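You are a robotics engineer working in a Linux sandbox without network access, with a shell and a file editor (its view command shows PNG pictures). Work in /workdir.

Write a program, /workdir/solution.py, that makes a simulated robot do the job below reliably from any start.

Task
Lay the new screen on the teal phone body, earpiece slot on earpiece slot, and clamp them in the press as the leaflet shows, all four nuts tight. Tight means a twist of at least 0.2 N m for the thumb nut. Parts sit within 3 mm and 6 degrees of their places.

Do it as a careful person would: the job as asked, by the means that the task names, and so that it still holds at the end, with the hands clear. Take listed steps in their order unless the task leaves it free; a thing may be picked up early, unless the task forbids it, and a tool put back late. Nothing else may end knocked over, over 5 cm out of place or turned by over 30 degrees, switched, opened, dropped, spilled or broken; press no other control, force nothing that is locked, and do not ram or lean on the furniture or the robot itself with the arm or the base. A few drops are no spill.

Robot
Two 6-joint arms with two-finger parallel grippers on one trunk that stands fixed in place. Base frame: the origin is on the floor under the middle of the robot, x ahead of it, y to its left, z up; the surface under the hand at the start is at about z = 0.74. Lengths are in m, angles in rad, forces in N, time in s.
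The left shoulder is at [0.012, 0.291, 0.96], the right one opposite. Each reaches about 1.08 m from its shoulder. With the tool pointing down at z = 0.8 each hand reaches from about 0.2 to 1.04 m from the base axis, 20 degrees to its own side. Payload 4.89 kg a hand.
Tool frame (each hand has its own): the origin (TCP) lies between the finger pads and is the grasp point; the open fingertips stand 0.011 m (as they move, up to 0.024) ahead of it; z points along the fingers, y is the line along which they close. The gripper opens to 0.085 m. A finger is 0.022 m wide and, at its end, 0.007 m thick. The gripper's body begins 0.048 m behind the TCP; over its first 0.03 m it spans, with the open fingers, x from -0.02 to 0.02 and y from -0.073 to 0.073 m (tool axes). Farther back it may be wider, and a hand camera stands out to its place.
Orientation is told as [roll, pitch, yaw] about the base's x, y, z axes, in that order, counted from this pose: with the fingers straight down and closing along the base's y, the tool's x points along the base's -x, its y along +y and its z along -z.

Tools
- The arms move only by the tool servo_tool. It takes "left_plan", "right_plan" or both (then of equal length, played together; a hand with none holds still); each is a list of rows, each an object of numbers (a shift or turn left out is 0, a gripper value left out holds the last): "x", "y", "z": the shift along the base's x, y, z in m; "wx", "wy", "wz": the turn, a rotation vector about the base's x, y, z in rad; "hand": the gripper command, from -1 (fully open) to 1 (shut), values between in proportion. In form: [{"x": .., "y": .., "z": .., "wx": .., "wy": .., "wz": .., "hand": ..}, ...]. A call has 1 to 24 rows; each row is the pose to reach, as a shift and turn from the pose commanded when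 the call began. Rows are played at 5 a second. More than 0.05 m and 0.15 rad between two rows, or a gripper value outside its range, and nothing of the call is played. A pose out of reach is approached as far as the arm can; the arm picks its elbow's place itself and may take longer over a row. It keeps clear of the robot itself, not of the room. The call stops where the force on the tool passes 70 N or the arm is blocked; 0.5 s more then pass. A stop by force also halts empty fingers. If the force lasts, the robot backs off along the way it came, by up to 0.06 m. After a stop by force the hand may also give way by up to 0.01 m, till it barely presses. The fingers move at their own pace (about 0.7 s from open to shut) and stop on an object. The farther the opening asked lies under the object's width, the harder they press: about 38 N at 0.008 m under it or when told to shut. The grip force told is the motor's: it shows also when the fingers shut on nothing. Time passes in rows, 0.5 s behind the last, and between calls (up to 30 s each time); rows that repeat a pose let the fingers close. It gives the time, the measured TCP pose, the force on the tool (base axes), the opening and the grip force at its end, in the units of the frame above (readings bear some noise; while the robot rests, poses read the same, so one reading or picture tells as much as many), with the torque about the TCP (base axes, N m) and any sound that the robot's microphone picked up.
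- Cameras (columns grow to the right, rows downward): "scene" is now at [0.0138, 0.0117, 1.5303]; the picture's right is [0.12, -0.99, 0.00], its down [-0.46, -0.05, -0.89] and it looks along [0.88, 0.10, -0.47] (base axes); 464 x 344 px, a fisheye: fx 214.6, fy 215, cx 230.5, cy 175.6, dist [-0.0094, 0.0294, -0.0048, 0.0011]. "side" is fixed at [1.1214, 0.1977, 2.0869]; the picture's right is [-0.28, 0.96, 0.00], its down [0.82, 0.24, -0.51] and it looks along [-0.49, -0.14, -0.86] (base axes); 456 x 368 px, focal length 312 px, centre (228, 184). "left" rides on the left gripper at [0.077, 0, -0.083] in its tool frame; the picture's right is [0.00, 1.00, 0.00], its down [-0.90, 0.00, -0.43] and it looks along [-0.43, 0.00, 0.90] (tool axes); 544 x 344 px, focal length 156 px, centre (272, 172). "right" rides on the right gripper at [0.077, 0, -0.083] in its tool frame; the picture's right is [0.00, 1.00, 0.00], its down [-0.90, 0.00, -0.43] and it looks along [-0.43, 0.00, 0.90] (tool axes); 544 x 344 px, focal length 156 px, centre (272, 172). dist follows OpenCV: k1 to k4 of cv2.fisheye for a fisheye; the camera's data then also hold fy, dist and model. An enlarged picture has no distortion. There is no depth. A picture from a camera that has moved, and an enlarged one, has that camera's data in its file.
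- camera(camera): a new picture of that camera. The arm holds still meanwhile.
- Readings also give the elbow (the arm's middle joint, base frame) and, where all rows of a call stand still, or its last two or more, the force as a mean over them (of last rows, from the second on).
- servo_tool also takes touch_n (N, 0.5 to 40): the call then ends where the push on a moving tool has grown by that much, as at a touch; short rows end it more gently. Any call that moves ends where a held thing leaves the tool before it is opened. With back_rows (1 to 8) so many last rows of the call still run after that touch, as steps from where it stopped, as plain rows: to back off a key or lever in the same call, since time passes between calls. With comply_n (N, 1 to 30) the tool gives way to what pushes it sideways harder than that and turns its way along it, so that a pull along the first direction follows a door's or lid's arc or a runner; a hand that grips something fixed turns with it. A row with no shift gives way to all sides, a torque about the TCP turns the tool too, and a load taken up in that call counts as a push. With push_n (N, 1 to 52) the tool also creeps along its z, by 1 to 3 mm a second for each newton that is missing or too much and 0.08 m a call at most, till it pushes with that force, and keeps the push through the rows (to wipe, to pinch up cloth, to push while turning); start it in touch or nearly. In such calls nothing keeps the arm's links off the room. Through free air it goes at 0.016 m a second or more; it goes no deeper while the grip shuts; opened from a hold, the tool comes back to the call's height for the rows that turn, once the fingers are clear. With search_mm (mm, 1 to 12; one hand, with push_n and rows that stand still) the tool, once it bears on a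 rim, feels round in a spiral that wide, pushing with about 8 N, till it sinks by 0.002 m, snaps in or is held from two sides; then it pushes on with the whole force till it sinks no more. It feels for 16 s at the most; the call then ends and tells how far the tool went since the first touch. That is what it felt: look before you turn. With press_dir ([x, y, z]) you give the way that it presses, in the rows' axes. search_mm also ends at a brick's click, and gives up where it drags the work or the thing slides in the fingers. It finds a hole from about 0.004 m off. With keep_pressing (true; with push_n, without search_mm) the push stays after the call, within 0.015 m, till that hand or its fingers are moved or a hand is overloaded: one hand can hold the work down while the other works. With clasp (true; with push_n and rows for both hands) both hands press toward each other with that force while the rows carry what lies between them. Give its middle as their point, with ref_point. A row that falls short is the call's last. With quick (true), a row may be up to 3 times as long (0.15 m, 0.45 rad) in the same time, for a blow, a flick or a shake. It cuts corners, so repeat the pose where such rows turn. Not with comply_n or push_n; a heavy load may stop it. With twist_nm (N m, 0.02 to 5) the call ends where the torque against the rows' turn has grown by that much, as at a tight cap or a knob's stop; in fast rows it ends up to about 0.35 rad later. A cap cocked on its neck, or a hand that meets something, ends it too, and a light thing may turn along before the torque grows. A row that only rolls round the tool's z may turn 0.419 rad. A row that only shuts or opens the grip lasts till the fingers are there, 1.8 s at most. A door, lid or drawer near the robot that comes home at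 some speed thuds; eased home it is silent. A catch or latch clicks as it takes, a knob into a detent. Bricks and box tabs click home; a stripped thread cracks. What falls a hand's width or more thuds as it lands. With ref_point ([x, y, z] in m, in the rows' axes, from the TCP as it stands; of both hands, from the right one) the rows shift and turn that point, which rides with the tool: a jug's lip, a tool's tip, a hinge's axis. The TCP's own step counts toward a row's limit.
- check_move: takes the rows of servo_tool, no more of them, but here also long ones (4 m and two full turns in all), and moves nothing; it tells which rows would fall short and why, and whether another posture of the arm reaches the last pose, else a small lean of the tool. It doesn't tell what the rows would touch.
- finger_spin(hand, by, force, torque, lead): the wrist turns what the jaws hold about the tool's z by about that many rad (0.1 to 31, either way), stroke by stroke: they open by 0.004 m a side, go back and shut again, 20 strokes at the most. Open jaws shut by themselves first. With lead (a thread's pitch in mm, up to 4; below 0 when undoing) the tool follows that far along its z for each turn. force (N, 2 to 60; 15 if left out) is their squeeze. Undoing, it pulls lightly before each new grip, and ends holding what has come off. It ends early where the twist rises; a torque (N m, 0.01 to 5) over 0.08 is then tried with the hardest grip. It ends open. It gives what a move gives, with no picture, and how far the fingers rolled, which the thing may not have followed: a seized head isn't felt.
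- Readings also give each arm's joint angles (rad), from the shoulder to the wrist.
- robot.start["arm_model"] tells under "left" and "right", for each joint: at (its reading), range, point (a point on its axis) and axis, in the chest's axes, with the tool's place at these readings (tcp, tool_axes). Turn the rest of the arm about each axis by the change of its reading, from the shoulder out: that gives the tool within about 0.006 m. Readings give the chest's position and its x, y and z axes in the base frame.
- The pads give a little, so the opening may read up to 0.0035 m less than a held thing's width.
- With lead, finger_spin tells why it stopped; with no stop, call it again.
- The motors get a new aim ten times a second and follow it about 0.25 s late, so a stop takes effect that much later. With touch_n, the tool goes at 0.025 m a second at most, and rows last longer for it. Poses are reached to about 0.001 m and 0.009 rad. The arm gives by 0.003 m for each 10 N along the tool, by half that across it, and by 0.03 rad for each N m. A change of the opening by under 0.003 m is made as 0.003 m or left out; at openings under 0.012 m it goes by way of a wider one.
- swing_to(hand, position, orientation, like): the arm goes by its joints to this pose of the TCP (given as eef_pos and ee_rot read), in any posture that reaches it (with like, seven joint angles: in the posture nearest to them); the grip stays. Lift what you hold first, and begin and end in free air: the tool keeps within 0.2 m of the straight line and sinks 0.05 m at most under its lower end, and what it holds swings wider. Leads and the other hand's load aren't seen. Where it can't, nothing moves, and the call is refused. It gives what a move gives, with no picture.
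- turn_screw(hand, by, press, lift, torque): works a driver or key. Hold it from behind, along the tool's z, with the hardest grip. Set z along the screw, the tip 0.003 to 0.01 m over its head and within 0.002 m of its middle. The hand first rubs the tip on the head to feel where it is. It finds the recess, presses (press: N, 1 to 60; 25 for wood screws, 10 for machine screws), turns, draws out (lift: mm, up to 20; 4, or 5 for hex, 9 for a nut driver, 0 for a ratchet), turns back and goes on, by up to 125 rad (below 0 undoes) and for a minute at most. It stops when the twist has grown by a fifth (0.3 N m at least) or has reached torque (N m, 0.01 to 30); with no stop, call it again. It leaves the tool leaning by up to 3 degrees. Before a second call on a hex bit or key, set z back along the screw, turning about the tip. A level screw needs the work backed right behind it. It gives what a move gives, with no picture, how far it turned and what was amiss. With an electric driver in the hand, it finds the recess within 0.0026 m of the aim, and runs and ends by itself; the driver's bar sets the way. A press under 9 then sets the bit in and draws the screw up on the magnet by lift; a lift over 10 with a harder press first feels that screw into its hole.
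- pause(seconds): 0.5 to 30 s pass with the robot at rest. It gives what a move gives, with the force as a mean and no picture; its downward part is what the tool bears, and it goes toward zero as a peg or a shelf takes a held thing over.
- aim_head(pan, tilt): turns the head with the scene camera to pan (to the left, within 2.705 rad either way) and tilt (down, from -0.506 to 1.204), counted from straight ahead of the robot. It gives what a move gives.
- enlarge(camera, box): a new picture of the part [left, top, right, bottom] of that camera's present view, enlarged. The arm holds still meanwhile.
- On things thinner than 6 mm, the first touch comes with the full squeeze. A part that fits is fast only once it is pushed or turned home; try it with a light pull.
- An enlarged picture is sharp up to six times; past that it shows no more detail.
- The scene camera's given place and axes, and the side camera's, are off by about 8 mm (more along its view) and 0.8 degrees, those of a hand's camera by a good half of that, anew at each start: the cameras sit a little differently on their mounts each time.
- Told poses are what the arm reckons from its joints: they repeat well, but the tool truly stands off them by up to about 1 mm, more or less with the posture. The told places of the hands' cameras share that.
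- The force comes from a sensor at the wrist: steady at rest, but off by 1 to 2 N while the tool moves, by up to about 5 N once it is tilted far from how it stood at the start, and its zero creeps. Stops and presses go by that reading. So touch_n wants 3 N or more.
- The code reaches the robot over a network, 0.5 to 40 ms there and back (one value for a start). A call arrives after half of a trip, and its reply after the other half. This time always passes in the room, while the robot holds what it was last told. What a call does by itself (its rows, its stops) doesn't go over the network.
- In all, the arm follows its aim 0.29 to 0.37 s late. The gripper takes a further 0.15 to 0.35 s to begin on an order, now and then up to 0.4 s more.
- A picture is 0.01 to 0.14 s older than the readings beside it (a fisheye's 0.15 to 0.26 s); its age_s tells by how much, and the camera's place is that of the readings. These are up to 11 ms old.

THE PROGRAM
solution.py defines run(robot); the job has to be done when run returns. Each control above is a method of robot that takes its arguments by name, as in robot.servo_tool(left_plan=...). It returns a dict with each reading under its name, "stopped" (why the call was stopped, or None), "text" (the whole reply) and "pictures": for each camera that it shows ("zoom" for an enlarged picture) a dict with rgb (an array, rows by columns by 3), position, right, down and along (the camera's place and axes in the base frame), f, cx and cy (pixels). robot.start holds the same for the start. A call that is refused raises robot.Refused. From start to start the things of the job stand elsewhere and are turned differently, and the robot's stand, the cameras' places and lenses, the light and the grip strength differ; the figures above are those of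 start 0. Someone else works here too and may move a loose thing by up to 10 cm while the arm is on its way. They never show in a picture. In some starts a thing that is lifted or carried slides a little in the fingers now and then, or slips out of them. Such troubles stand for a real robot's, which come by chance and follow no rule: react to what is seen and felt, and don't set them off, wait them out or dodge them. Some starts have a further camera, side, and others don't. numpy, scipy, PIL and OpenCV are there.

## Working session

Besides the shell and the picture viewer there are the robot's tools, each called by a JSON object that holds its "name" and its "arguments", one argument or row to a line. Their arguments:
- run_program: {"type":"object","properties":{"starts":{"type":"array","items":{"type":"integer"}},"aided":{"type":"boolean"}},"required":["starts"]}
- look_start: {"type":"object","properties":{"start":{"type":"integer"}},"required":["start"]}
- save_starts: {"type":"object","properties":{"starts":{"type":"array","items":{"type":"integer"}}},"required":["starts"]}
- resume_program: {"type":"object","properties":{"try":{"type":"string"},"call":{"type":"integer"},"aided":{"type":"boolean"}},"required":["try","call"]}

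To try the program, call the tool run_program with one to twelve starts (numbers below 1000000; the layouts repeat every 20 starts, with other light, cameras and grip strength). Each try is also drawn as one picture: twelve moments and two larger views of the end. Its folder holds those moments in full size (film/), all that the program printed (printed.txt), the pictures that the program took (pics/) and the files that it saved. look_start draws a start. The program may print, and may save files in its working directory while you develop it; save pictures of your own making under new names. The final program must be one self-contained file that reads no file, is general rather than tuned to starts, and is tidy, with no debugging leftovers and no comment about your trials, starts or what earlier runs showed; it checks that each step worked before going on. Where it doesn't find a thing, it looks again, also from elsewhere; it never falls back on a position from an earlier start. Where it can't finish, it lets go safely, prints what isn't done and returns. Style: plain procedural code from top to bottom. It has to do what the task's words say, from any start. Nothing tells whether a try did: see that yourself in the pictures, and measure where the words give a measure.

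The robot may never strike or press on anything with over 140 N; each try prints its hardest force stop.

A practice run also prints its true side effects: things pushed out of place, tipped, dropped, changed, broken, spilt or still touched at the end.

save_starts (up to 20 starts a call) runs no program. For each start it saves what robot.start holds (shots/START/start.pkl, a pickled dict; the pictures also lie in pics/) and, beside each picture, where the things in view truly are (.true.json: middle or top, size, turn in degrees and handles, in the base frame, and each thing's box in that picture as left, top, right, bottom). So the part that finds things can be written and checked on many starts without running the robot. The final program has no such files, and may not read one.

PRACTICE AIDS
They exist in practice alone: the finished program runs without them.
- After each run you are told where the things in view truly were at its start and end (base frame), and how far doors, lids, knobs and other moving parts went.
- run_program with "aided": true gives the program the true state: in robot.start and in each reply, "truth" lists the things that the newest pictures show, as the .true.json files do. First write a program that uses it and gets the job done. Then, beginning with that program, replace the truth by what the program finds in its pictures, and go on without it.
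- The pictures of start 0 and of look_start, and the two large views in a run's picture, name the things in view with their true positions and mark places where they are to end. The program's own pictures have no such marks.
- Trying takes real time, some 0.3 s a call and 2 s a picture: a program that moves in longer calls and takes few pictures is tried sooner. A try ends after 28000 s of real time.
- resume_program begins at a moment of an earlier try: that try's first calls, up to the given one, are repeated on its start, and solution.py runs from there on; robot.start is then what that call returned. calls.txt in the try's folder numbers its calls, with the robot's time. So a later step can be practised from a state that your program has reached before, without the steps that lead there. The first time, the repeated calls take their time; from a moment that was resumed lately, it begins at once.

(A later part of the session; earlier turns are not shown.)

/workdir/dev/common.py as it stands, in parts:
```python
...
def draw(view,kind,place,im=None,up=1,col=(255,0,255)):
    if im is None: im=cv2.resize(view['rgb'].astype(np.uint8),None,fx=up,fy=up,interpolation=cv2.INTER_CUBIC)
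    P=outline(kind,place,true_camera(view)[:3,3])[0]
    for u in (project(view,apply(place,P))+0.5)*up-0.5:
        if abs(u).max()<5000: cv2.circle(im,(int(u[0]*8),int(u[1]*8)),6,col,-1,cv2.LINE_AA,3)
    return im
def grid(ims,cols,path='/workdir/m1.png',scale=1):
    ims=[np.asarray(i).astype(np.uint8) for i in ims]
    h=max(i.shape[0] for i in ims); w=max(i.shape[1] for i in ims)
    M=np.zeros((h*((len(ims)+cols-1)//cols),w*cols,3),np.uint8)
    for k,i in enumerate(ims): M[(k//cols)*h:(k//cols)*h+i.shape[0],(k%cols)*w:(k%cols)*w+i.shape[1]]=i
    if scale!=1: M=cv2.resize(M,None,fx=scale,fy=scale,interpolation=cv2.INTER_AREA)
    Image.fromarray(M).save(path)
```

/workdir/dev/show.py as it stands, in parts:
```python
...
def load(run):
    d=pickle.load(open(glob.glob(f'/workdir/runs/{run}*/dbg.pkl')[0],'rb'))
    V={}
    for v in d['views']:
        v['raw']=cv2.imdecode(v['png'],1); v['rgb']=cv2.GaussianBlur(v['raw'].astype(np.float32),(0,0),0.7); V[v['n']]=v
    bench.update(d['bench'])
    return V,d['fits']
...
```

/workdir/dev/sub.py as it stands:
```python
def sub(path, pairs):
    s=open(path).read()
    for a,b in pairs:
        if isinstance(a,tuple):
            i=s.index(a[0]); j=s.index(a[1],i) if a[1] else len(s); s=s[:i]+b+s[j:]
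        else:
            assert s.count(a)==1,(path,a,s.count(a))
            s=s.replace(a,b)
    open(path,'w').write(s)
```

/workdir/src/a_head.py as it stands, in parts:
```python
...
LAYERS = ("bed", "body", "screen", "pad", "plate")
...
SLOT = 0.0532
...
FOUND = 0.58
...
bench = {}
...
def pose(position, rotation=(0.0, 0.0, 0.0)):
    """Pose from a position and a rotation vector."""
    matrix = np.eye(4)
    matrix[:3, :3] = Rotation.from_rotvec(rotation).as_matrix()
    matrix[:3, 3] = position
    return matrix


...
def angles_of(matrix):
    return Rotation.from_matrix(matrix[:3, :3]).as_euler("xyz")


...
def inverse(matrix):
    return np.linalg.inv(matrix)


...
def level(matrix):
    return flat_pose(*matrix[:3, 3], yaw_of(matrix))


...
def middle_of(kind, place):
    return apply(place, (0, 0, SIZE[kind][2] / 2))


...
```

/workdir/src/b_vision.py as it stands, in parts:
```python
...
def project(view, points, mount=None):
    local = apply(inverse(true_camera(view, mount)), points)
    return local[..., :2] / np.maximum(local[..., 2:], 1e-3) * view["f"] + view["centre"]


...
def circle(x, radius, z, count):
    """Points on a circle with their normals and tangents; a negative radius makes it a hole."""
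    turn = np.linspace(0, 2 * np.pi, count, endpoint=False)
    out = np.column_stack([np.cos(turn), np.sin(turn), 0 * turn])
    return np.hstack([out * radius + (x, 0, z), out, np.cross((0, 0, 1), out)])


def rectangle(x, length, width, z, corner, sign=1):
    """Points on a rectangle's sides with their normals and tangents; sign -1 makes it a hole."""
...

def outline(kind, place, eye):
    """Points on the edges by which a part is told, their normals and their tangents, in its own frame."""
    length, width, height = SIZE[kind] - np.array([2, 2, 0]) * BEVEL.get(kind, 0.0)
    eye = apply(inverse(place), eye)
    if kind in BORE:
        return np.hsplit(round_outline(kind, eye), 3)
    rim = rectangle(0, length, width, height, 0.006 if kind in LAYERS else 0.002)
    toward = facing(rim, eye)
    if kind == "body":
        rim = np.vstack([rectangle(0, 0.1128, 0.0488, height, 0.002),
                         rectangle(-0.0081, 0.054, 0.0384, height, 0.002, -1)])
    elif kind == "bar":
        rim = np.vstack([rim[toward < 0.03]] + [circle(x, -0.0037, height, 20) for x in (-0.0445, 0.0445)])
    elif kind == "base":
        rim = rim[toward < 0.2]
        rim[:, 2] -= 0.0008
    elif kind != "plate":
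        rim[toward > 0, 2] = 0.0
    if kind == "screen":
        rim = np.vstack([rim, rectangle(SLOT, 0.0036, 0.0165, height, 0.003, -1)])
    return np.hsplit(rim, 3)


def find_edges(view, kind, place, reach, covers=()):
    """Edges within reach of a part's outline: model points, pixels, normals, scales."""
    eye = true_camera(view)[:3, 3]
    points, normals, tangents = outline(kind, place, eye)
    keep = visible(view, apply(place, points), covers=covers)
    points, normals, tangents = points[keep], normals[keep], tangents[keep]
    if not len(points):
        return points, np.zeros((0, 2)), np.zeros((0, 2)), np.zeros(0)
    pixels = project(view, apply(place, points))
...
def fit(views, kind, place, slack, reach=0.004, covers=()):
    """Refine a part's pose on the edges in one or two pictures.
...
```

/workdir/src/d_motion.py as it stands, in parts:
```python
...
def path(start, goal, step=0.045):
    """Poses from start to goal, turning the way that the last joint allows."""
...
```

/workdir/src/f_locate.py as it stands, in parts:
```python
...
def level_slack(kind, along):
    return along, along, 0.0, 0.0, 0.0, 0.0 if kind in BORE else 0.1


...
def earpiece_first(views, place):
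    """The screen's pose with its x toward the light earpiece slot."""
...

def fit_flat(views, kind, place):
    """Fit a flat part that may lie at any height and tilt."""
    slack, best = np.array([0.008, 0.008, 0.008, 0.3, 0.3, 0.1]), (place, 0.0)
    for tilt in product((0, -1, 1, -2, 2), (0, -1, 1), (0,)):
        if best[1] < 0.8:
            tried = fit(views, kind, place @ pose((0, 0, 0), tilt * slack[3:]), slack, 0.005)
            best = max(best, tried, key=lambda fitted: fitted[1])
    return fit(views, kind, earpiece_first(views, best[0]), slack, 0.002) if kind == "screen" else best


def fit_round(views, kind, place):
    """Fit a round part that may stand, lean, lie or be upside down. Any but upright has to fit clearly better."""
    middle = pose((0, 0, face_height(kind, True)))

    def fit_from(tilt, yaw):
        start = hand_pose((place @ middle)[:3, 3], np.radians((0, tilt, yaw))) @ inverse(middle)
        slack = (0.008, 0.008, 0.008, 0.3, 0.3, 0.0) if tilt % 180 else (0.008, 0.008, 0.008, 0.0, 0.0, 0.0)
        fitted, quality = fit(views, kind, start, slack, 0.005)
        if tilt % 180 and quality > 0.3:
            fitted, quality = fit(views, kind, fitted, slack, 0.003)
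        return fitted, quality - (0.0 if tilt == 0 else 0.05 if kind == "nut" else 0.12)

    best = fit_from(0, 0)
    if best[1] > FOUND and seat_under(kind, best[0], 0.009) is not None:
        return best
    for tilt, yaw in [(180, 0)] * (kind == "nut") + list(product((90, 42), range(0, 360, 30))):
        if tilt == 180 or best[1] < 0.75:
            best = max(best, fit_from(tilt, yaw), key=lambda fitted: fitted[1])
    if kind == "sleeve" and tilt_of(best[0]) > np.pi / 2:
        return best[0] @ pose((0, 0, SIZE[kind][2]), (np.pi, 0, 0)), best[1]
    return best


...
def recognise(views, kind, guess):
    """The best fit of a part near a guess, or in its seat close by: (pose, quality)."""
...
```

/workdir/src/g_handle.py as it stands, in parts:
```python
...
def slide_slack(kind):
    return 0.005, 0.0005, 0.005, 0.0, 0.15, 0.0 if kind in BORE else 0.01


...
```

```bash
cd /workdir/dev; cat > t_bar.py <<'P'
from common import *
import common
def note(*a): pass
common.note=note
looks,inhand=pickle.load(open('/workdir/dev/bars.pkl','rb'))
def prep(it):
    bench.update(it['bench']); vs=[]
    for v in it['views']:
        v=dict(v); v['raw']=cv2.imdecode(v['png'],1); v['rgb']=cv2.GaussianBlur(v['raw'].astype(np.float32),(0,0),0.7); vs.append(v)
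    return vs
def truth(vs,p):
    T=[t for t in vs[-1]['truth'] or [] if t['name']=='clamp bar']
    return min(T,key=lambda t:np.linalg.norm(t['centre'][:2]-p[:2,3])) if T else None
if __name__=='__main__':
    out=[]
    for i,it in enumerate(looks):
        vs=prep(it); t0=time.time()
        p,q=common.recognise(vs,'bar',it['guess']); t=truth(vs,p)
        out.append((p,q,time.time()-t0))
    pickle.dump(out,open(sys.argv[1],'wb'))
P
time python3 t_bar.py /tmp/bar_old.pkl; cat > t_bar2.py <<'P'
from t_bar import *
R=[pickle.load(open(f,'rb')) for f in sys.argv[1:]]
n=[{} for r in R]
for i,it in enumerate(looks):
    bench.update(it['bench']); line=''; odd=False; t=truth(it['views'],it['guess'])
    for k,r in enumerate(R):
        p,q,dt=r[i]; z=(p[2,3]-bench['table'])*1000; a=np.degrees(angles_of(p))
        lev=abs(a[0])<6.8 and abs(a[1])<2.08 and min(abs(z-h) for h in (0,8,16,37))<2.5
        s='miss' if q<=FOUND else 'level' if lev else 'askew'; n[k][s]=n[k].get(s,0)+1
        odd|=s!='level'; line+=f" | {s:5} q{q:.2f} z{z:5.1f} r{a[0]:4.0f} p{a[1]:4.0f}"
    odd|=np.linalg.norm(R[0][i][0][:2,3]-R[-1][i][0][:2,3])>0.002
    if odd: print(i,it['run'][:3]+it['run'][9:],it['n'],line, f"| true tilt {t['tilt']} z {(t['centre'][2]-0.744)*1000:.0f} d {np.linalg.norm(t['centre'][:2]-R[-1][i][0][:2,3])*1000:.0f}" if t else '')
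print(n,[np.mean([x[2] for x in r]) for r in R],[np.percentile([x[1] for x in r if x[1]>FOUND],(10,50)) for r in R])
P
python3 t_bar2.py /tmp/bar_old.pkl
```

```text
0 02040 291  | askew q0.80 z -1.1 r -11 p  -0 | true tilt 0 z 0 d 2
7 02043 276  | miss  q0.00 z  6.7 r-116 p   7 | true tilt 0 z 0 d 67
9 02043 299  | miss  q0.00 z 11.8 r-117 p   0 | true tilt 0 z 0 d 66
11 02043 322  | miss  q0.00 z -4.8 r  63 p  -6 | true tilt 0 z 0 d 102
26 02482 330  | miss  q0.00 z 17.7 r  45 p  28 | true tilt 90 z 5 d 73
30 02482 523  | askew q0.81 z -0.2 r  -6 p  -3 | true tilt 0 z 0 d 0
34 02482 735  | askew q0.82 z 39.3 r   4 p   2 | true tilt 3 z 39 d 1
35 02482 768  | askew q0.87 z 39.3 r   5 p   3 | true tilt 3 z 39 d 0
36 02482 1000  | askew q0.84 z 39.5 r   4 p   3 | true tilt 3 z 39 d 1
40 02482 1389  | askew q0.80 z 38.7 r  -0 p   3 | true tilt 3 z 39 d 1
45 02483 388  | miss  q0.00 z  8.7 r -87 p -12 | true tilt 0 z 37 d 131
46 02483 402  | askew q0.81 z  5.1 r  -5 p  -3 | true tilt 6 z 5 d 1
50 02486 320  | miss  q0.50 z 32.7 r   2 p  -6 | true tilt 0 z 37 d 6
51 02486 335  | askew q0.81 z 38.4 r   0 p  -2 | true tilt 0 z 37 d 0
55 02486 376  | miss  q0.00 z  8.0 r   0 p   0 | true tilt 0 z 37 d 91
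56 02486 390  | askew q0.83 z -1.5 r  -8 p  -0 | true tilt 0 z 0 d 2
62 02489 483  | miss  q0.00 z  3.8 r  35 p  -9 | true tilt 0 z 0 d 101
67 025100 431  | miss  q0.00 z  9.3 r  36 p -15 | true tilt 180 z 0 d 84
71 025100 490  | miss  q0.00 z  5.3 r  10 p  16 | true tilt 180 z 37 d 48
72 025100 505  | askew q0.69 z 10.1 r  77 p   2 | true tilt 90 z 5 d 5
73 025100 519  | miss  q0.00 z 34.8 r -80 p  -1 | true tilt 180 z 37 d 12
74 025100 534  | miss  q0.58 z 46.5 r -88 p   1 | true tilt 180 z 37 d 6
75 025100 549  | askew q0.60 z 62.5 r -24 p   2 | true tilt 180 z 37 d 10
76 025100 564  | miss  q0.34 z -2.6 r  30 p   0 | true tilt 180 z 37 d 355
77 025100 578  | askew q0.73 z  9.3 r  40 p   2 | true tilt 90 z 5 d 316
78 025100 582  | askew q0.93 z  9.6 r  45 p   2 | true tilt 90 z 5 d 317
84 025101 399  | miss  q0.00 z  6.1 r  -3 p   2 | true tilt 0 z 16 d 63
89 025107 334  | askew q0.77 z 36.4 r   7 p  -1 | true tilt 0 z 37 d 0
123 026204 311  | miss  q0.00 z -1.5 r -21 p  12 
125 026204 344  | askew q0.75 z 37.5 r -11 p  -0 
134 026206 281  | askew q0.90 z -0.4 r  -4 p  -3 
148 030100 29  | miss  q0.00 z 15.8 r -90 p   8 | true tilt 180 z 37 d 112
149 030100 44  | askew q0.61 z  2.1 r-101 p -27 | true tilt 90 z 5 d 8
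150 030100 55  | askew q0.63 z  7.2 r-102 p -19 | true tilt 90 z 5 d 12
151 030100 64  | askew q0.59 z  9.6 r-103 p -19 | true tilt 90 z 5 d 8
152 030100 73  | askew q0.60 z  9.4 r-103 p -17 | true tilt 90 z 5 d 7
158 033210 276  | miss  q0.00 z -4.1 r -20 p  -5 
159 033210 290  | miss  q0.19 z 23.8 r -21 p  -6 
161 033210 316  | miss  q0.00 z 18.1 r -33 p   9 
167 033211 263  | askew q0.83 z -2.3 r -20 p  -2 
176 033212 411  | askew q1.11 z -2.1 r -21 p   1 
186 033215 323  | askew q0.70 z 25.9 r  11 p -23 
193 033217 267  | askew q0.95 z -3.0 r  -7 p  -4 
[{'askew': 24, 'level': 174, 'miss': 19}] [np.float64(1.304727562012211)] [array([0.7543, 0.8256])]
real	4m45.516s
user	4m45.376s
sys	0m0.220s
```

```bash
cd /workdir/dev; cat > t_bar3.py <<'P'
from t_bar import *
R=pickle.load(open(sys.argv[1],'rb')); ims=[]
for i in map(int,sys.argv[2:]):
    it=looks[i]; vs=prep(it); p=R[i][0]
    for v in vs:
        c=project(v,middle_of('bar',p if R[i][1]>0.3 else it['guess'])); 
        im=cv2.resize(np.clip((v['raw']/255.)**0.6*255,0,255).astype(np.uint8),None,fx=2,fy=2,interpolation=cv2.INTER_CUBIC)
        draw(v,'bar',p,im,2)
        x=int(np.clip(c[0]*2-270,0,1088-540)); y=int(np.clip(c[1]*2-140,0,688-280)); im=im[y:y+280,x:x+540].copy()
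        cv2.putText(im,f"{i} q{R[i][1]:.2f}",(3,16),0,0.6,(255,255,0),2); ims.append(im)
grid(ims,4,scale=0.9)
P
python3 t_bar3.py /tmp/bar_old.pkl 0 56 134 158 167 176 193 125
```

```text
(no output)
```

View /workdir/m1.png

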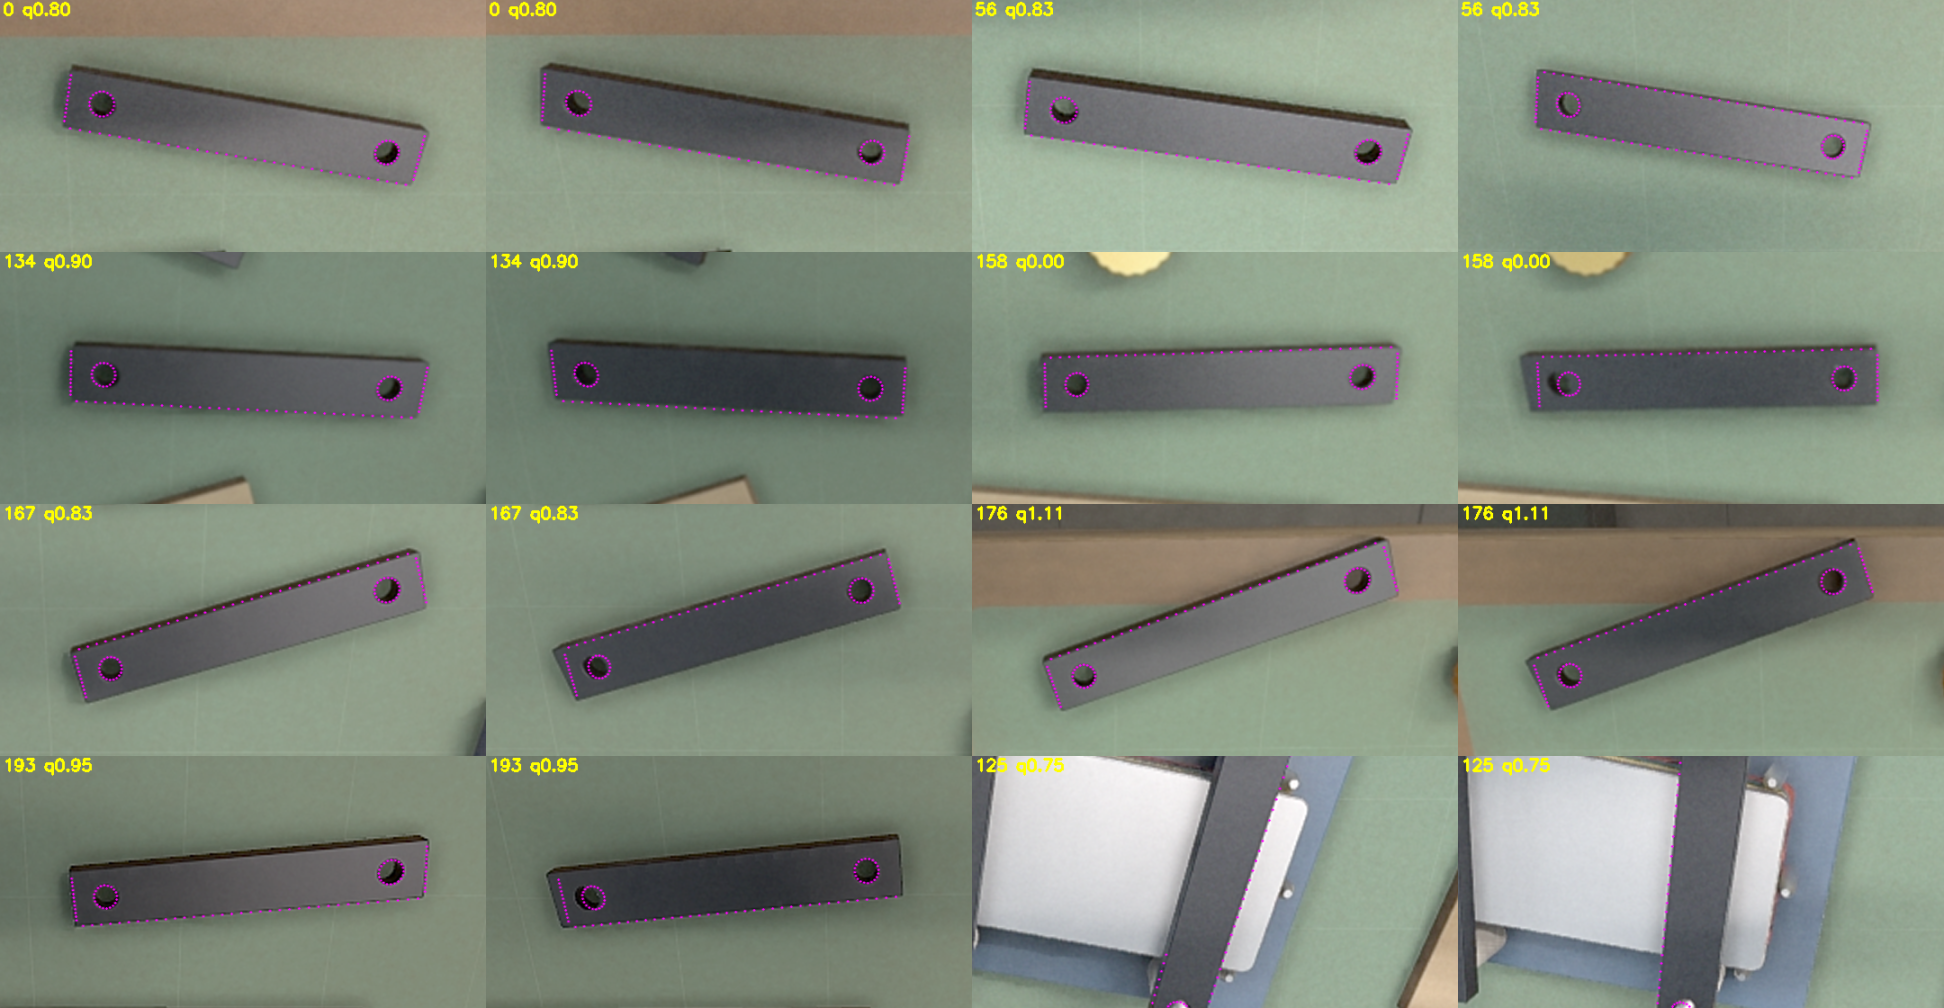

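```bash
cd /workdir; cp -r src src_v4; python3 - <<'P'
import sys; sys.path.insert(0,'dev')
from sub import sub
sub('src/b_vision.py',[('''    elif kind == "bar":
        rim = np.vstack([rim[toward < 0.03]] + [circle(x, -0.0037, height, 20) for x in (-0.0445, 0.0445)])
''',''),('''    if kind == "screen":
        rim = np.vstack([rim, rectangle(SLOT''','''    if kind == "bar":
        rim = np.vstack([rim] + [circle(x, -0.0037, height, 20) for x in (-0.0445, 0.0445)])
    if kind == "screen":
        rim = np.vstack([rim, rectangle(SLOT''')])
P
cd dev; (python3 t_bar.py /tmp/bar_A.pkl &  sed 's/^if __name__/common.CONTRAST["bar"]=(-0.6,-0.6,-0.6)\nif __name__/' t_bar.py > t_barB.py; python3 t_barB.py /tmp/bar_B.pkl; wait); python3 t_bar2.py /tmp/bar_old.pkl /tmp/bar_B.pkl /tmp/bar_A.pkl
```

```text
Still running in the background as job /tmp/bash_jobs.1000/ee0598d1e70f (pid 9320).
```

```bash
cat /tmp/bash_jobs.1000/ee0598d1e70f/stdout | cut -c1-200
```

```text
0 02040 291  | askew q0.80 z -1.1 r -11 p  -0 | level q0.69 z  0.8 r   1 p  -0 | level q0.88 z -0.5 r  -0 p   1 | true tilt 0 z 0 d 1
2 02040 324  | level q0.84 z  1.0 r   0 p  -1 | askew q0.73 z  0.9 r  -7 p  -1 | askew q0.76 z -2.4 r  -4 p  -6 | true tilt 0 z 0 d 1
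4 02043 241  | level q0.80 z  0.2 r  -0 p  -0 | level q0.69 z  0.4 r   1 p  -0 | miss  q0.00 z -4.7 r -17 p  -3 | true tilt 0 z 0 d 5
7 02043 276  | miss  q0.00 z  6.7 r-116 p   7 | miss  q0.00 z  0.0 r   0 p   0 | miss  q0.00 z 10.6 r -97 p  -0 | true tilt 0 z 0 d 66
9 02043 299  | miss  q0.00 z 11.8 r-117 p   0 | miss  q0.00 z  0.0 r   0 p   0 | miss  q0.00 z -6.3 r  63 p   0 | true tilt 0 z 0 d 74
11 02043 322  | miss  q0.00 z -4.8 r  63 p  -6 | miss  q0.00 z  0.0 r   0 p   0 | miss  q0.00 z -1.7 r  96 p  -8 | true tilt 0 z 0 d 101
13 02044 288  | level q0.86 z -0.6 r  -1 p   0 | askew q0.67 z -0.2 r   4 p  -3 | level q0.91 z -0.5 r   2 p   0 | true tilt 0 z 0 d 1
19 02053 264  | level q0.90 z -0.5 r  -1 p  -1 | level q0.71 z  0.9 r   2 p  -0 | askew q0.86 z -0.6 r -17 p  -1 | true tilt 0 z 0 d 3
26 02482 330  | miss  q0.00 z 17.7 r  45 p  28 | miss  q0.00 z 18.5 r  46 p  29 | miss  q0.00 z 17.6 r  45 p  28 | true tilt 90 z 5 d 73
30 02482 523  | askew q0.81 z -0.2 r  -6 p  -3 | level q0.70 z  0.5 r  -1 p  -1 | level q0.85 z  0.5 r  -1 p  -1 | true tilt 0 z 0 d 1
34 02482 735  | askew q0.82 z 39.3 r   4 p   2 | askew q0.76 z 39.5 r   2 p   2 | askew q0.81 z 39.4 r   3 p   2 | true tilt 3 z 39 d 1
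35 02482 768  | askew q0.87 z 39.3 r   5 p   3 | askew q0.81 z 39.4 r   2 p   2 | askew q0.86 z 39.4 r   2 p   2 | true tilt 3 z 39 d 0
36 02482 1000  | askew q0.84 z 39.5 r   4 p   3 | askew q0.79 z 39.4 r   0 p   3 | askew q0.85 z 39.3 r   0 p   3 | true tilt 3 z 39 d 1
40 02482 1389  | askew q0.80 z 38.7 r  -0 p   3 | askew q0.72 z 39.2 r  -2 p   2 | askew q0.83 z 38.5 r  -4 p   3 | true tilt 3 z 39 d 0
41 02483 342  | level q0.84 z  0.4 r  -1 p   0 | level q0.71 z  0.6 r   2 p  -0 | askew q0.86 z -0.6 r -21 p   0 | true tilt 0 z 0 d 3
45 02483 388  | miss  q0.00 z  8.7 r -87 p -12 | miss  q0.00 z -6.7 r -34 p  23 | miss  q0.00 z 24.8 r -68 p -42 | true tilt 0 z 37 d 141
46 02483 402  | askew q0.81 z  5.1 r  -5 p  -3 | askew q0.70 z  4.9 r   2 p  -5 | askew q0.83 z  4.7 r  -1 p  -5 | true tilt 6 z 5 d 1
49 02486 301  | level q0.81 z  0.1 r   1 p   1 | askew q0.68 z  2.9 r -30 p  -1 | level q0.86 z  0.1 r   2 p   1 | true tilt 0 z 0 d 1
50 02486 320  | miss  q0.50 z 32.7 r   2 p  -6 | miss  q0.54 z 37.0 r  19 p   0 | level q0.60 z 36.1 r   0 p   0 | true tilt 0 z 37 d 8
51 02486 335  | askew q0.81 z 38.4 r   0 p  -2 | level q0.72 z 37.5 r  -1 p  -0 | level q0.82 z 37.4 r  -1 p  -0 | true tilt 0 z 37 d 0
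55 02486 376  | miss  q0.00 z  8.0 r   0 p   0 | miss  q0.00 z  8.0 r   0 p   0 | miss  q0.00 z  8.0 r   0 p   0 | true tilt 0 z 37 d 91
56 02486 390  | askew q0.83 z -1.5 r  -8 p  -0 | level q0.68 z  0.2 r   4 p  -0 | level q0.87 z -1.2 r  -4 p  -0 | true tilt 0 z 0 d 2
62 02489 483  | miss  q0.00 z  3.8 r  35 p  -9 | miss  q0.00 z  1.7 r  53 p  -7 | miss  q0.00 z-17.6 r  24 p -35 | true tilt 0 z 0 d 112
63 02489 497  | level q0.84 z  0.5 r   1 p   1 | askew q0.66 z  1.0 r   8 p  -1 | level q0.76 z  1.0 r   5 p  -1 | true tilt 0 z 0 d 0
65 025100 405  | level q0.81 z -1.3 r  -2 p   2 | askew q0.68 z  3.6 r -32 p  -1 | askew q0.78 z -1.4 r -21 p   1 
67 025100 431  | miss  q0.00 z  9.3 r  36 p -15 | miss  q0.00 z  5.0 r -50 p -16 | miss  q0.00 z 10.2 r  38 p -13 | true tilt 180 z 0 d 84
68 025100 446  | level q0.84 z  0.7 r   1 p   1 | askew q0.62 z  0.9 r   9 p   1 | level q0.89 z  0.7 r   1 p   1 | true tilt 180 z 0 d 1
70 025100 477  | level q0.86 z -0.6 r   0 p  -1 | level q0.70 z -0.6 r  -5 p   0 | askew q0.66 z  1.9 r -40 p   1 | true tilt 0 z 0 d 2
71 025100 490  | miss  q0.00 z  5.3 r  10 p  16 | miss  q0.17 z 12.2 r  34 p  10 | miss  q0.00 z  8.1 r  27 p   7 | true tilt 180 z 37 d 47
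72 025100 505  | askew q0.69 z 10.1 r  77 p   2 | miss  q0.39 z 13.3 r  70 p   1 | miss  q0.00 z  7.2 r -28 p   0 | true tilt 90 z 5 d 3
73 025100 519  | miss  q0.00 z 34.8 r -80 p  -1 | miss  q0.00 z 35.8 r  19 p   0 | miss  q0.00 z 35.2 r  19 p   0 | true tilt 180 z 37 d 8
74 025100 534  | miss  q0.58 z 46.5 r -88 p   1 | miss  q0.00 z  7.5 r  40 p  -0 | miss  q0.00 z  6.7 r  40 p   0 | true tilt 180 z 37 d 55
75 025100 549  | askew q0.60 z 62.5 r -24 p   2 | miss  q0.00 z 18.7 r  29 p   2 | miss  q0.47 z 63.6 r  50 p   4 | true tilt 180 z 37 d 9
76 025100 564  | miss  q0.34 z -2.6 r  30 p   0 | miss  q0.09 z 21.0 r -12 p   0 | miss  q0.10 z 13.3 r 114 p   0 | true tilt 180 z 37 d 347
77 025100 578  | askew q0.73 z  9.3 r  40 p   2 | miss  q0.46 z  7.2 r  21 p   0 | miss  q0.50 z  6.6 r  20 p  -0 | true tilt 90 z 5 d 317
78 025100 582  | askew q0.93 z  9.6 r  45 p   2 | miss  q0.51 z 16.0 r  74 p   1 | miss  q0.58 z  9.8 r  45 p   2 | true tilt 90 z 5 d 317
82 025101 373  | level q0.89 z -0.6 r   0 p  -0 | askew q0.70 z  0.3 r   8 p   0 | level q0.86 z -1.4 r   3 p   0 | true tilt 0 z 0 d 1
84 025101 399  | miss  q0.00 z  6.1 r  -3 p   2 | miss  q0.49 z 16.2 r   2 p   0 | miss  q0.53 z 16.7 r -46 p   2 | true tilt 0 z 16 d 14
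85 025101 413  | level q0.86 z 15.6 r  -1 p   1 | level q0.75 z 15.8 r   2 p  -0 | askew q0.85 z 15.2 r  -9 p  -0 | true tilt 0 z 16 d 1
89 025107 334  | askew q0.77 z 36.4 r   7 p  -1 | level q0.77 z 37.4 r  -0 p   0 | level q0.80 z 37.3 r  -0 p   0 | true tilt 0 z 37 d 0
93 025108 275  | level q0.84 z  0.2 r  -0 p   1 | level q0.74 z  0.5 r   2 p  -1 | askew q0.77 z -0.6 r -16 p   1 | true tilt 0 z 0 d 2
103 026200 386  | level q0.84 z  0.4 r   0 p  -0 | level q0.72 z  0.3 r  -4 p   0 | askew q0.71 z -0.6 r  -5 p  -8 
114 026203 253  | level q0.82 z -0.1 r  -2 p   1 | level q0.66 z -0.0 r   2 p   0 | askew q0.87 z -1.3 r -21 p   0 
121 026204 286  | level q0.94 z  0.4 r   0 p   1 | askew q0.67 z  0.5 r   3 p  -4 | level q0.89 z  0.2 r   1 p   1 
123 026204 311  | miss  q0.00 z -1.5 r -21 p  12 | miss  q0.48 z  0.6 r -44 p  -1 | miss  q0.42 z -3.7 r  30 p  -2 
125 026204 344  | askew q0.75 z 37.5 r -11 p  -0 | level q0.75 z 36.9 r   0 p  -0 | level q0.81 z 36.8 r   0 p  -0 
134 026206 281  | askew q0.90 z -0.4 r  -4 p  -3 | level q0.65 z  0.8 r   1 p  -1 | askew q0.82 z -0.1 r -26 p  -1 
142 026208 253  | level q0.84 z -0.2 r   0 p  -0 | askew q0.67 z  1.0 r  14 p   0 | level q0.88 z -0.2 r  -0 p  -0 
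148 030100 29  | miss  q0.00 z 15.8 r -90 p   8 | miss  q0.06 z 23.9 r -15 p  -4 | miss  q0.26 z 10.4 r   3 p  -1 | true tilt 180 z 37 d 111
149 030100 44  | askew q0.61 z  2.1 r-101 p -27 | miss  q0.01 z  6.3 r -86 p  -1 | miss  q0.00 z  4.8 r -25 p   0 | true tilt 90 z 5 d 4
150 030100 55  | askew q0.63 z  7.2 r-102 p -19 | miss  q0.00 z -0.9 r -90 p -21 | miss  q0.44 z  0.8 r-102 p -10 | true tilt 90 z 5 d 18
151 030100 64  | askew q0.59 z  9.6 r-103 p -19 | miss  q0.11 z  3.8 r -72 p  -0 | miss  q0.38 z  7.2 r-105 p -17 | true tilt 90 z 5 d 7
152 030100 73  | askew q0.60 z  9.4 r-103 p -17 | miss  q0.25 z 12.0 r-105 p -16 | miss  q0.38 z 10.7 r-105 p -15 | true tilt 90 z 5 d 7
153 030100 82  | level q0.80 z -0.0 r   0 p  -1 | askew q0.66 z  0.9 r -21 p  -0 | level q0.82 z  0.8 r  -5 p  -1 | true tilt 180 z 0 d 1
158 033210 276  | miss  q0.00 z -4.1 r -20 p  -5 | level q0.65 z  0.5 r   0 p  -0 | level q0.82 z  0.5 r   0 p  -0 
159 033210 290  | miss  q0.19 z 23.8 r -21 p  -6 | miss  q0.14 z 21.2 r -53 p  -1 | miss  q0.09 z 24.1 r  44 p -18 
160 033210 305  | level q0.76 z -0.1 r   1 p   1 | askew q0.60 z  2.9 r -32 p  -0 | level q0.79 z  1.0 r  -4 p  -1 
161 033210 316  | miss  q0.00 z 18.1 r -33 p   9 | miss  q0.51 z -1.8 r   8 p  -1 | miss  q0.52 z -1.1 r -41 p  -1 
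167 033211 263  | askew q0.83 z -2.3 r -20 p  -2 | level q0.71 z  0.6 r   1 p  -1 | level q0.88 z  0.7 r   0 p  -1 
171 033211 318  | level q0.73 z 37.4 r   0 p   0 | askew q0.72 z 37.0 r -15 p  -0 | askew q0.79 z 36.5 r -14 p  -1 
176 033212 411  | askew q1.11 z -2.1 r -21 p   1 | level q0.68 z  0.4 r   2 p   0 | level q0.82 z  0.6 r   1 p  -1 
183 033215 289  | level q0.83 z  1.1 r  -0 p  -1 | level q0.71 z  1.2 r   1 p  -1 | askew q0.87 z -0.1 r -16 p  -1 
186 033215 323  | askew q0.70 z 25.9 r  11 p -23 | miss  q0.47 z 25.3 r  -3 p -24 | askew q0.92 z 22.8 r   1 p -24 
189 033216 251  | level q0.86 z  0.2 r   1 p   0 | level q0.69 z  0.3 r   2 p  -0 | askew q0.83 z -1.0 r -22 p   0 
193 033217 267  | askew q0.95 z -3.0 r  -7 p  -4 | level q0.71 z  0.5 r   2 p  -0 | level q0.84 z  0.4 r   2 p  -1 
194 033217 274  | level q0.65 z  0.7 r  -1 p   1 | miss  q0.48 z  2.1 r -46 p  -0 | miss  q0.53 z -2.4 r -30 p  -1 
213 033229 269  | level q0.85 z  0.9 r   0 p  -1 | level q0.72 z  0.7 r   0 p  -0 | askew q0.73 z -3.0 r   1 p  -6 
[{'askew': 24, 'level': 174, 'miss': 19}, {'level': 172, 'askew': 17, 'miss': 28}, {'level': 170, 'askew': 20, 'miss': 27}] [np.float64(1.304727562012211), np.float64(3.3872637298249977), np.float64(1
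```

```bash
cd /workdir; python3 - <<'P'
import glob,re,collections
import numpy as np
Q=collections.defaultdict(list)
for f in sorted(glob.glob('runs/02[4-9]*/log.txt')+glob.glob('runs/03*/log.txt')):
    L=open(f).read().split('\n')
    for i,l in enumerate(L):
        m=re.search(r'\] plan (\w+)',l)
        if m:
            for k in L[i+1:i+4]:
                if 'lifted' in k or 'missed' in k or 'blocked' in k: break
                n=re.search(r'^\[(\d+).*\] fit (\w+) q (\S+) d \[(.*?)\]',k)
                if n: Q[n.group(2)].append((float(n.group(3)),f[5:-8],n.group(1),n.group(4))); break
for k,v in Q.items():
    v.sort(); print(k,len(v),np.percentile([x[0] for x in v],(5,25,50)),[(x[0],x[1][:3]+x[1][9:],x[2]) for x in v[:6]])
P
```

```text
bed 33 [0.858 0.94  0.97 ] [(0.78, '02483', '41'), (0.84, '033218', '42'), (0.87, '026207', '40'), (0.88, '025108', '40'), (0.89, '033212', '43'), (0.93, '02497', '41')]
body 35 [0.987 1.    1.   ] [(0.9, '033211', '67'), (0.98, '025104', '66'), (0.99, '033218', '64'), (1.0, '02482', '65'), (1.0, '02483', '64'), (1.0, '02486', '63')]
screen 33 [0.838 0.91  0.97 ] [(0.79, '02483', '88'), (0.82, '026200', '101'), (0.85, '02489', '89'), (0.87, '033219', '90'), (0.88, '025104', '95'), (0.88, '025108', '86')]
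pad 34 [0.7425 0.84   0.93  ] [(0.53, '026209', '113'), (0.71, '026204', '123'), (0.76, '026200', '124'), (0.77, '02483', '112'), (0.78, '025101', '112'), (0.79, '02492', '143')]
plate 36 [0.7175 0.87   0.95  ] [(0.66, '02492', '168'), (0.71, '026209', '149'), (0.72, '026201', '137'), (0.82, '02489', '146'), (0.82, '02497', '137'), (0.82, '033210', '136')]
sleeve 169 [0.91 0.95 0.97] [(0.68, '029104', '20'), (0.78, '02492', '294'), (0.84, '02482', '298'), (0.84, '025100', '328'), (0.85, '026209', '455'), (0.86, '025100', '379')]
bar 94 [0.8465 0.91   0.95  ] [(0.57, '033217', '278'), (0.79, '025100', '450'), (0.82, '033225', '296'), (0.84, '025107', '318'), (0.84, '025107', '343'), (0.85, '026200', '390')]
nut 123 [0.66 0.71 0.75] [(0.6, '025107', '389'), (0.63, '025108', '362'), (0.63, '026205', '496'), (0.63, '033219', '367'), (0.65, '033212', '658'), (0.66, '025101', '439')]
```

```bash
cd /workdir; python3 - <<'P'
import sys; sys.path.insert(0,'dev')
from sub import sub
sub('src/f_locate.py',[(('def fit_flat','def fit_round'),'''def fit_flat(views, kind, place):
    """Fit a flat part that may lie at any height and tilt.

    A bar is too narrow for its tilt to show well, so any but level has to fit clearly better.
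    """
    slack, best = np.array([0.008, 0.008, 0.008, 0.3, 0.3, 0.1]), (place, 0.0)
    if kind not in LAYERS:
        best = fit(views, kind, level(place), slack * (1, 1, 1, 0, 0, 1), 0.005)
    for tilt in product((0, -1, 1, -2, 2), (0, -1, 1), (0,)):
        if best[1] < 0.8:
            fitted, quality = fit(views, kind, place @ pose((0, 0, 0), tilt * slack[3:]), slack, 0.005)
            best = max(best, (fitted, quality - 0.1 * (kind not in LAYERS)), key=lambda tried: tried[1])
    return fit(views, kind, earpiece_first(views, best[0]), slack, 0.002) if kind == "screen" else best


''')])
P
cd dev; cat > t_bar4.py <<'P'
from t_bar import *
new=common.outline
s=open('/workdir/src_v4/b_vision.py').read(); exec(s[s.index('def outline('):s.index('def find_edges')],common.__dict__); old=common.outline
res={0:[],1:[]}; state={}; prev=None
for it in inhand:
    v=prep(it)[0]; H=v['hand']; atpick=it['slack'][2]==0
    if atpick: cnt=0; run=it['run']
    else: cnt+=1
    if it['run']!=run or cnt>2: continue
    for k,o in enumerate((old,new)):
        common.outline=o
        if atpick:
            p,q=common.fit([v],'bar',it['guess'],level_slack('bar',0.003),0.003); s,q2=common.fit([v],'bar',p,slide_slack('bar'),0.002)
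            state[k]=inverse(H)@s; d=inverse(p)@s
            sg=np.sign(p[:3,0]@H[:3,0]); res[k].append((0,q,d[0,3]*1000*sg,d[2,3]*1000,np.degrees(angles_of(d)[1])*sg))
        else:
            b=H@state[k]; s,q=common.fit([v],'bar',b,slide_slack('bar'),0.003); d=inverse(b)@s; sg=np.sign(b[:3,0]@H[:3,0])
            res[k].append((cnt,q,d[0,3]*1000*sg,d[2,3]*1000,np.degrees(angles_of(d)[1])*sg))
for k in (0,1):
    a=np.array(res[k])
    for c in (0,1,2):
        b=a[a[:,0]==c][:,1:]; print('old new'.split()[k],['pick','hover','down'][c],len(b),'med',np.median(b,0).round(2),'p10',np.percentile(b,10,axis=0).round(2),'p90',np.percentile(b,90,axis=0).round(2))
P
export OMP_NUM_THREADS=1 OPENBLAS_NUM_THREADS=1; python3 t_bar.py /tmp/bar_C.pkl & python3 t_bar4.py; wait;  python3 t_bar2.py /tmp/bar_old.pkl /tmp/bar_C.pkl
```

```text
old pick 82 med [ 0.96 -1.    0.26  2.2 ] p10 [ 0.87 -1.36 -0.59  0.76] p90 [ 1.   -0.41  1.05  4.39]
old hover 68 med [ 0.95  0.11 -0.27 -0.07] p10 [ 0.88 -0.41 -1.4  -1.85] p90 [1.   0.65 0.74 1.27]
old down 67 med [ 0.87  1.12  0.14 -0.79] p10 [ 0.77 -0.04 -1.18 -5.33] p90 [0.92 2.55 2.08 1.9 ]
new pick 82 med [ 0.83 -0.26  6.84 -8.75] p10 [  0.77  -0.79   1.09 -12.53] p90 [0.91 0.14 9.86 0.47]
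new hover 68 med [ 0.94  0.11  0.38 -0.53] p10 [ 0.87 -0.52 -2.08 -2.74] p90 [0.97 0.45 2.95 1.81]
new down 67 med [ 0.89 -0.46 -4.59  6.77] p10 [ 0.83 -1.29 -7.66 -0.7 ] p90 [ 0.94  0.1  -0.15 11.45]
0 02040 291  | askew q0.80 z -1.1 r -11 p  -0 | level q0.84 z  0.7 r   0 p   0 | true tilt 0 z 0 d 1
7 02043 276  | miss  q0.00 z  6.7 r-116 p   7 | miss  q0.00 z 10.6 r -97 p  -0 | true tilt 0 z 0 d 66
9 02043 299  | miss  q0.00 z 11.8 r-117 p   0 | miss  q0.00 z -6.3 r  63 p   0 | true tilt 0 z 0 d 74
11 02043 322  | miss  q0.00 z -4.8 r  63 p  -6 | miss  q0.00 z -1.7 r  96 p  -8 | true tilt 0 z 0 d 101
26 02482 330  | miss  q0.00 z 17.7 r  45 p  28 | miss  q0.00 z 17.6 r  45 p  28 | true tilt 90 z 5 d 73
30 02482 523  | askew q0.81 z -0.2 r  -6 p  -3 | level q0.85 z -0.5 r   0 p   0 | true tilt 0 z 0 d 1
34 02482 735  | askew q0.82 z 39.3 r   4 p   2 | askew q0.72 z 39.4 r   2 p   2 | true tilt 3 z 39 d 1
35 02482 768  | askew q0.87 z 39.3 r   5 p   3 | askew q0.76 z 39.4 r   2 p   2 | true tilt 3 z 39 d 0
36 02482 1000  | askew q0.84 z 39.5 r   4 p   3 | askew q0.76 z 39.3 r   1 p   3 | true tilt 3 z 39 d 1
40 02482 1389  | askew q0.80 z 38.7 r  -0 p   3 | askew q0.73 z 38.5 r  -4 p   3 | true tilt 3 z 39 d 0
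45 02483 388  | miss  q0.00 z  8.7 r -87 p -12 | miss  q0.00 z  6.9 r   0 p   0 | true tilt 0 z 37 d 130
46 02483 402  | askew q0.81 z  5.1 r  -5 p  -3 | askew q0.75 z  4.6 r   0 p   0 | true tilt 6 z 5 d 1
50 02486 320  | miss  q0.50 z 32.7 r   2 p  -6 | miss  q0.57 z 36.4 r   0 p   0 | true tilt 0 z 37 d 7
51 02486 335  | askew q0.81 z 38.4 r   0 p  -2 | level q0.81 z 37.4 r   0 p   0 | true tilt 0 z 37 d 0
55 02486 376  | miss  q0.00 z  8.0 r   0 p   0 | miss  q0.00 z  8.0 r   0 p   0 | true tilt 0 z 37 d 91
56 02486 390  | askew q0.83 z -1.5 r  -8 p  -0 | level q0.82 z  0.4 r   0 p   0 | true tilt 0 z 0 d 1
62 02489 483  | miss  q0.00 z  3.8 r  35 p  -9 | miss  q0.00 z-17.6 r  24 p -35 | true tilt 0 z 0 d 112
67 025100 431  | miss  q0.00 z  9.3 r  36 p -15 | miss  q0.00 z  3.1 r   0 p   0 | true tilt 180 z 0 d 81
71 025100 490  | miss  q0.00 z  5.3 r  10 p  16 | miss  q0.00 z  8.0 r   0 p   0 | true tilt 180 z 37 d 48
72 025100 505  | askew q0.69 z 10.1 r  77 p   2 | miss  q0.01 z  9.9 r   0 p   0 | true tilt 90 z 5 d 5
73 025100 519  | miss  q0.00 z 34.8 r -80 p  -1 | miss  q0.00 z 36.9 r   0 p   0 | true tilt 180 z 37 d 13
74 025100 534  | miss  q0.58 z 46.5 r -88 p   1 | miss  q0.00 z 10.7 r   0 p   0 | true tilt 180 z 37 d 55
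75 025100 549  | askew q0.60 z 62.5 r -24 p   2 | miss  q0.08 z 12.8 r  51 p  -7 | true tilt 180 z 37 d 28
76 025100 564  | miss  q0.34 z -2.6 r  30 p   0 | miss  q0.29 z  2.5 r   0 p   0 | true tilt 180 z 37 d 352
77 025100 578  | askew q0.73 z  9.3 r  40 p   2 | miss  q0.40 z  6.6 r  20 p  -0 | true tilt 90 z 5 d 317
78 025100 582  | askew q0.93 z  9.6 r  45 p   2 | miss  q0.48 z  9.8 r  45 p   2 | true tilt 90 z 5 d 317
84 025101 399  | miss  q0.00 z  6.1 r  -3 p   2 | miss  q0.52 z 17.2 r   0 p   0 | true tilt 0 z 16 d 15
89 025107 334  | askew q0.77 z 36.4 r   7 p  -1 | level q0.79 z 37.2 r   0 p   0 | true tilt 0 z 37 d 0
121 026204 286  | level q0.94 z  0.4 r   0 p   1 | level q0.88 z  0.2 r   0 p   0 
123 026204 311  | miss  q0.00 z -1.5 r -21 p  12 | miss  q0.42 z -2.0 r   0 p   0 
125 026204 344  | askew q0.75 z 37.5 r -11 p  -0 | level q0.81 z 36.8 r   0 p   0 
134 026206 281  | askew q0.90 z -0.4 r  -4 p  -3 | level q0.78 z  0.1 r   0 p   0 
148 030100 29  | miss  q0.00 z 15.8 r -90 p   8 | miss  q0.24 z 10.7 r   0 p   0 | true tilt 180 z 37 d 111
149 030100 44  | askew q0.61 z  2.1 r-101 p -27 | miss  q0.00 z  6.9 r   0 p   0 | true tilt 90 z 5 d 5
150 030100 55  | askew q0.63 z  7.2 r-102 p -19 | miss  q0.34 z  0.8 r-102 p -10 | true tilt 90 z 5 d 18
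151 030100 64  | askew q0.59 z  9.6 r-103 p -19 | miss  q0.29 z  7.2 r-105 p -17 | true tilt 90 z 5 d 7
152 030100 73  | askew q0.60 z  9.4 r-103 p -17 | miss  q0.14 z  2.4 r  65 p   0 | true tilt 90 z 5 d 2
158 033210 276  | miss  q0.00 z -4.1 r -20 p  -5 | level q0.81 z  0.4 r   0 p   0 
159 033210 290  | miss  q0.19 z 23.8 r -21 p  -6 | miss  q0.13 z 18.1 r   0 p   0 
161 033210 316  | miss  q0.00 z 18.1 r -33 p   9 | miss  q0.42 z -1.1 r -41 p  -1 
167 033211 263  | askew q0.83 z -2.3 r -20 p  -2 | level q0.85 z  0.4 r   0 p   0 
176 033212 411  | askew q1.11 z -2.1 r -21 p   1 | level q0.80 z  0.3 r   0 p   0 
186 033215 323  | askew q0.70 z 25.9 r  11 p -23 | askew q0.82 z 22.8 r   1 p -24 
193 033217 267  | askew q0.95 z -3.0 r  -7 p  -4 | level q0.89 z  0.4 r   0 p   0 
194 033217 274  | level q0.65 z  0.7 r  -1 p   1 | miss  q0.00 z-56.9 r  90 p -21 
[{'askew': 24, 'level': 174, 'miss': 19}, {'level': 184, 'miss': 27, 'askew': 6}] [np.float64(1.304727562012211), np.float64(1.192130408528763)] [array([0.7543, 0.8256]), array([0.7827, 0.8493])]
```

```bash
cd /workdir/dev; cat > /tmp/v.py <<'P'
import sys; sys.path.insert(0,'/workdir/dev')
from t_bar import *
ims=[]
P=[it for it in inhand if it['slack'][2]==0]
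for it in P[5::14]:
    v=prep(it)[0]
    p,q=common.fit([v],'bar',it['guess'],level_slack('bar',0.003),0.003)
    im=cv2.resize(np.clip((v['raw']/255.)**0.5*255,0,255).astype(np.uint8),None,fx=3,fy=3,interpolation=cv2.INTER_CUBIC)
    draw(v,'bar',p,im,3); im=im[:,816-150:816+150].copy(); cv2.putText(im,f"{it['run']} q{q:.2f}",(3,16),0,0.6,(255,255,0),2); ims.append(im)
grid(ims,6)
P
python3 /tmp/v.py
```

```text
(no output)
```

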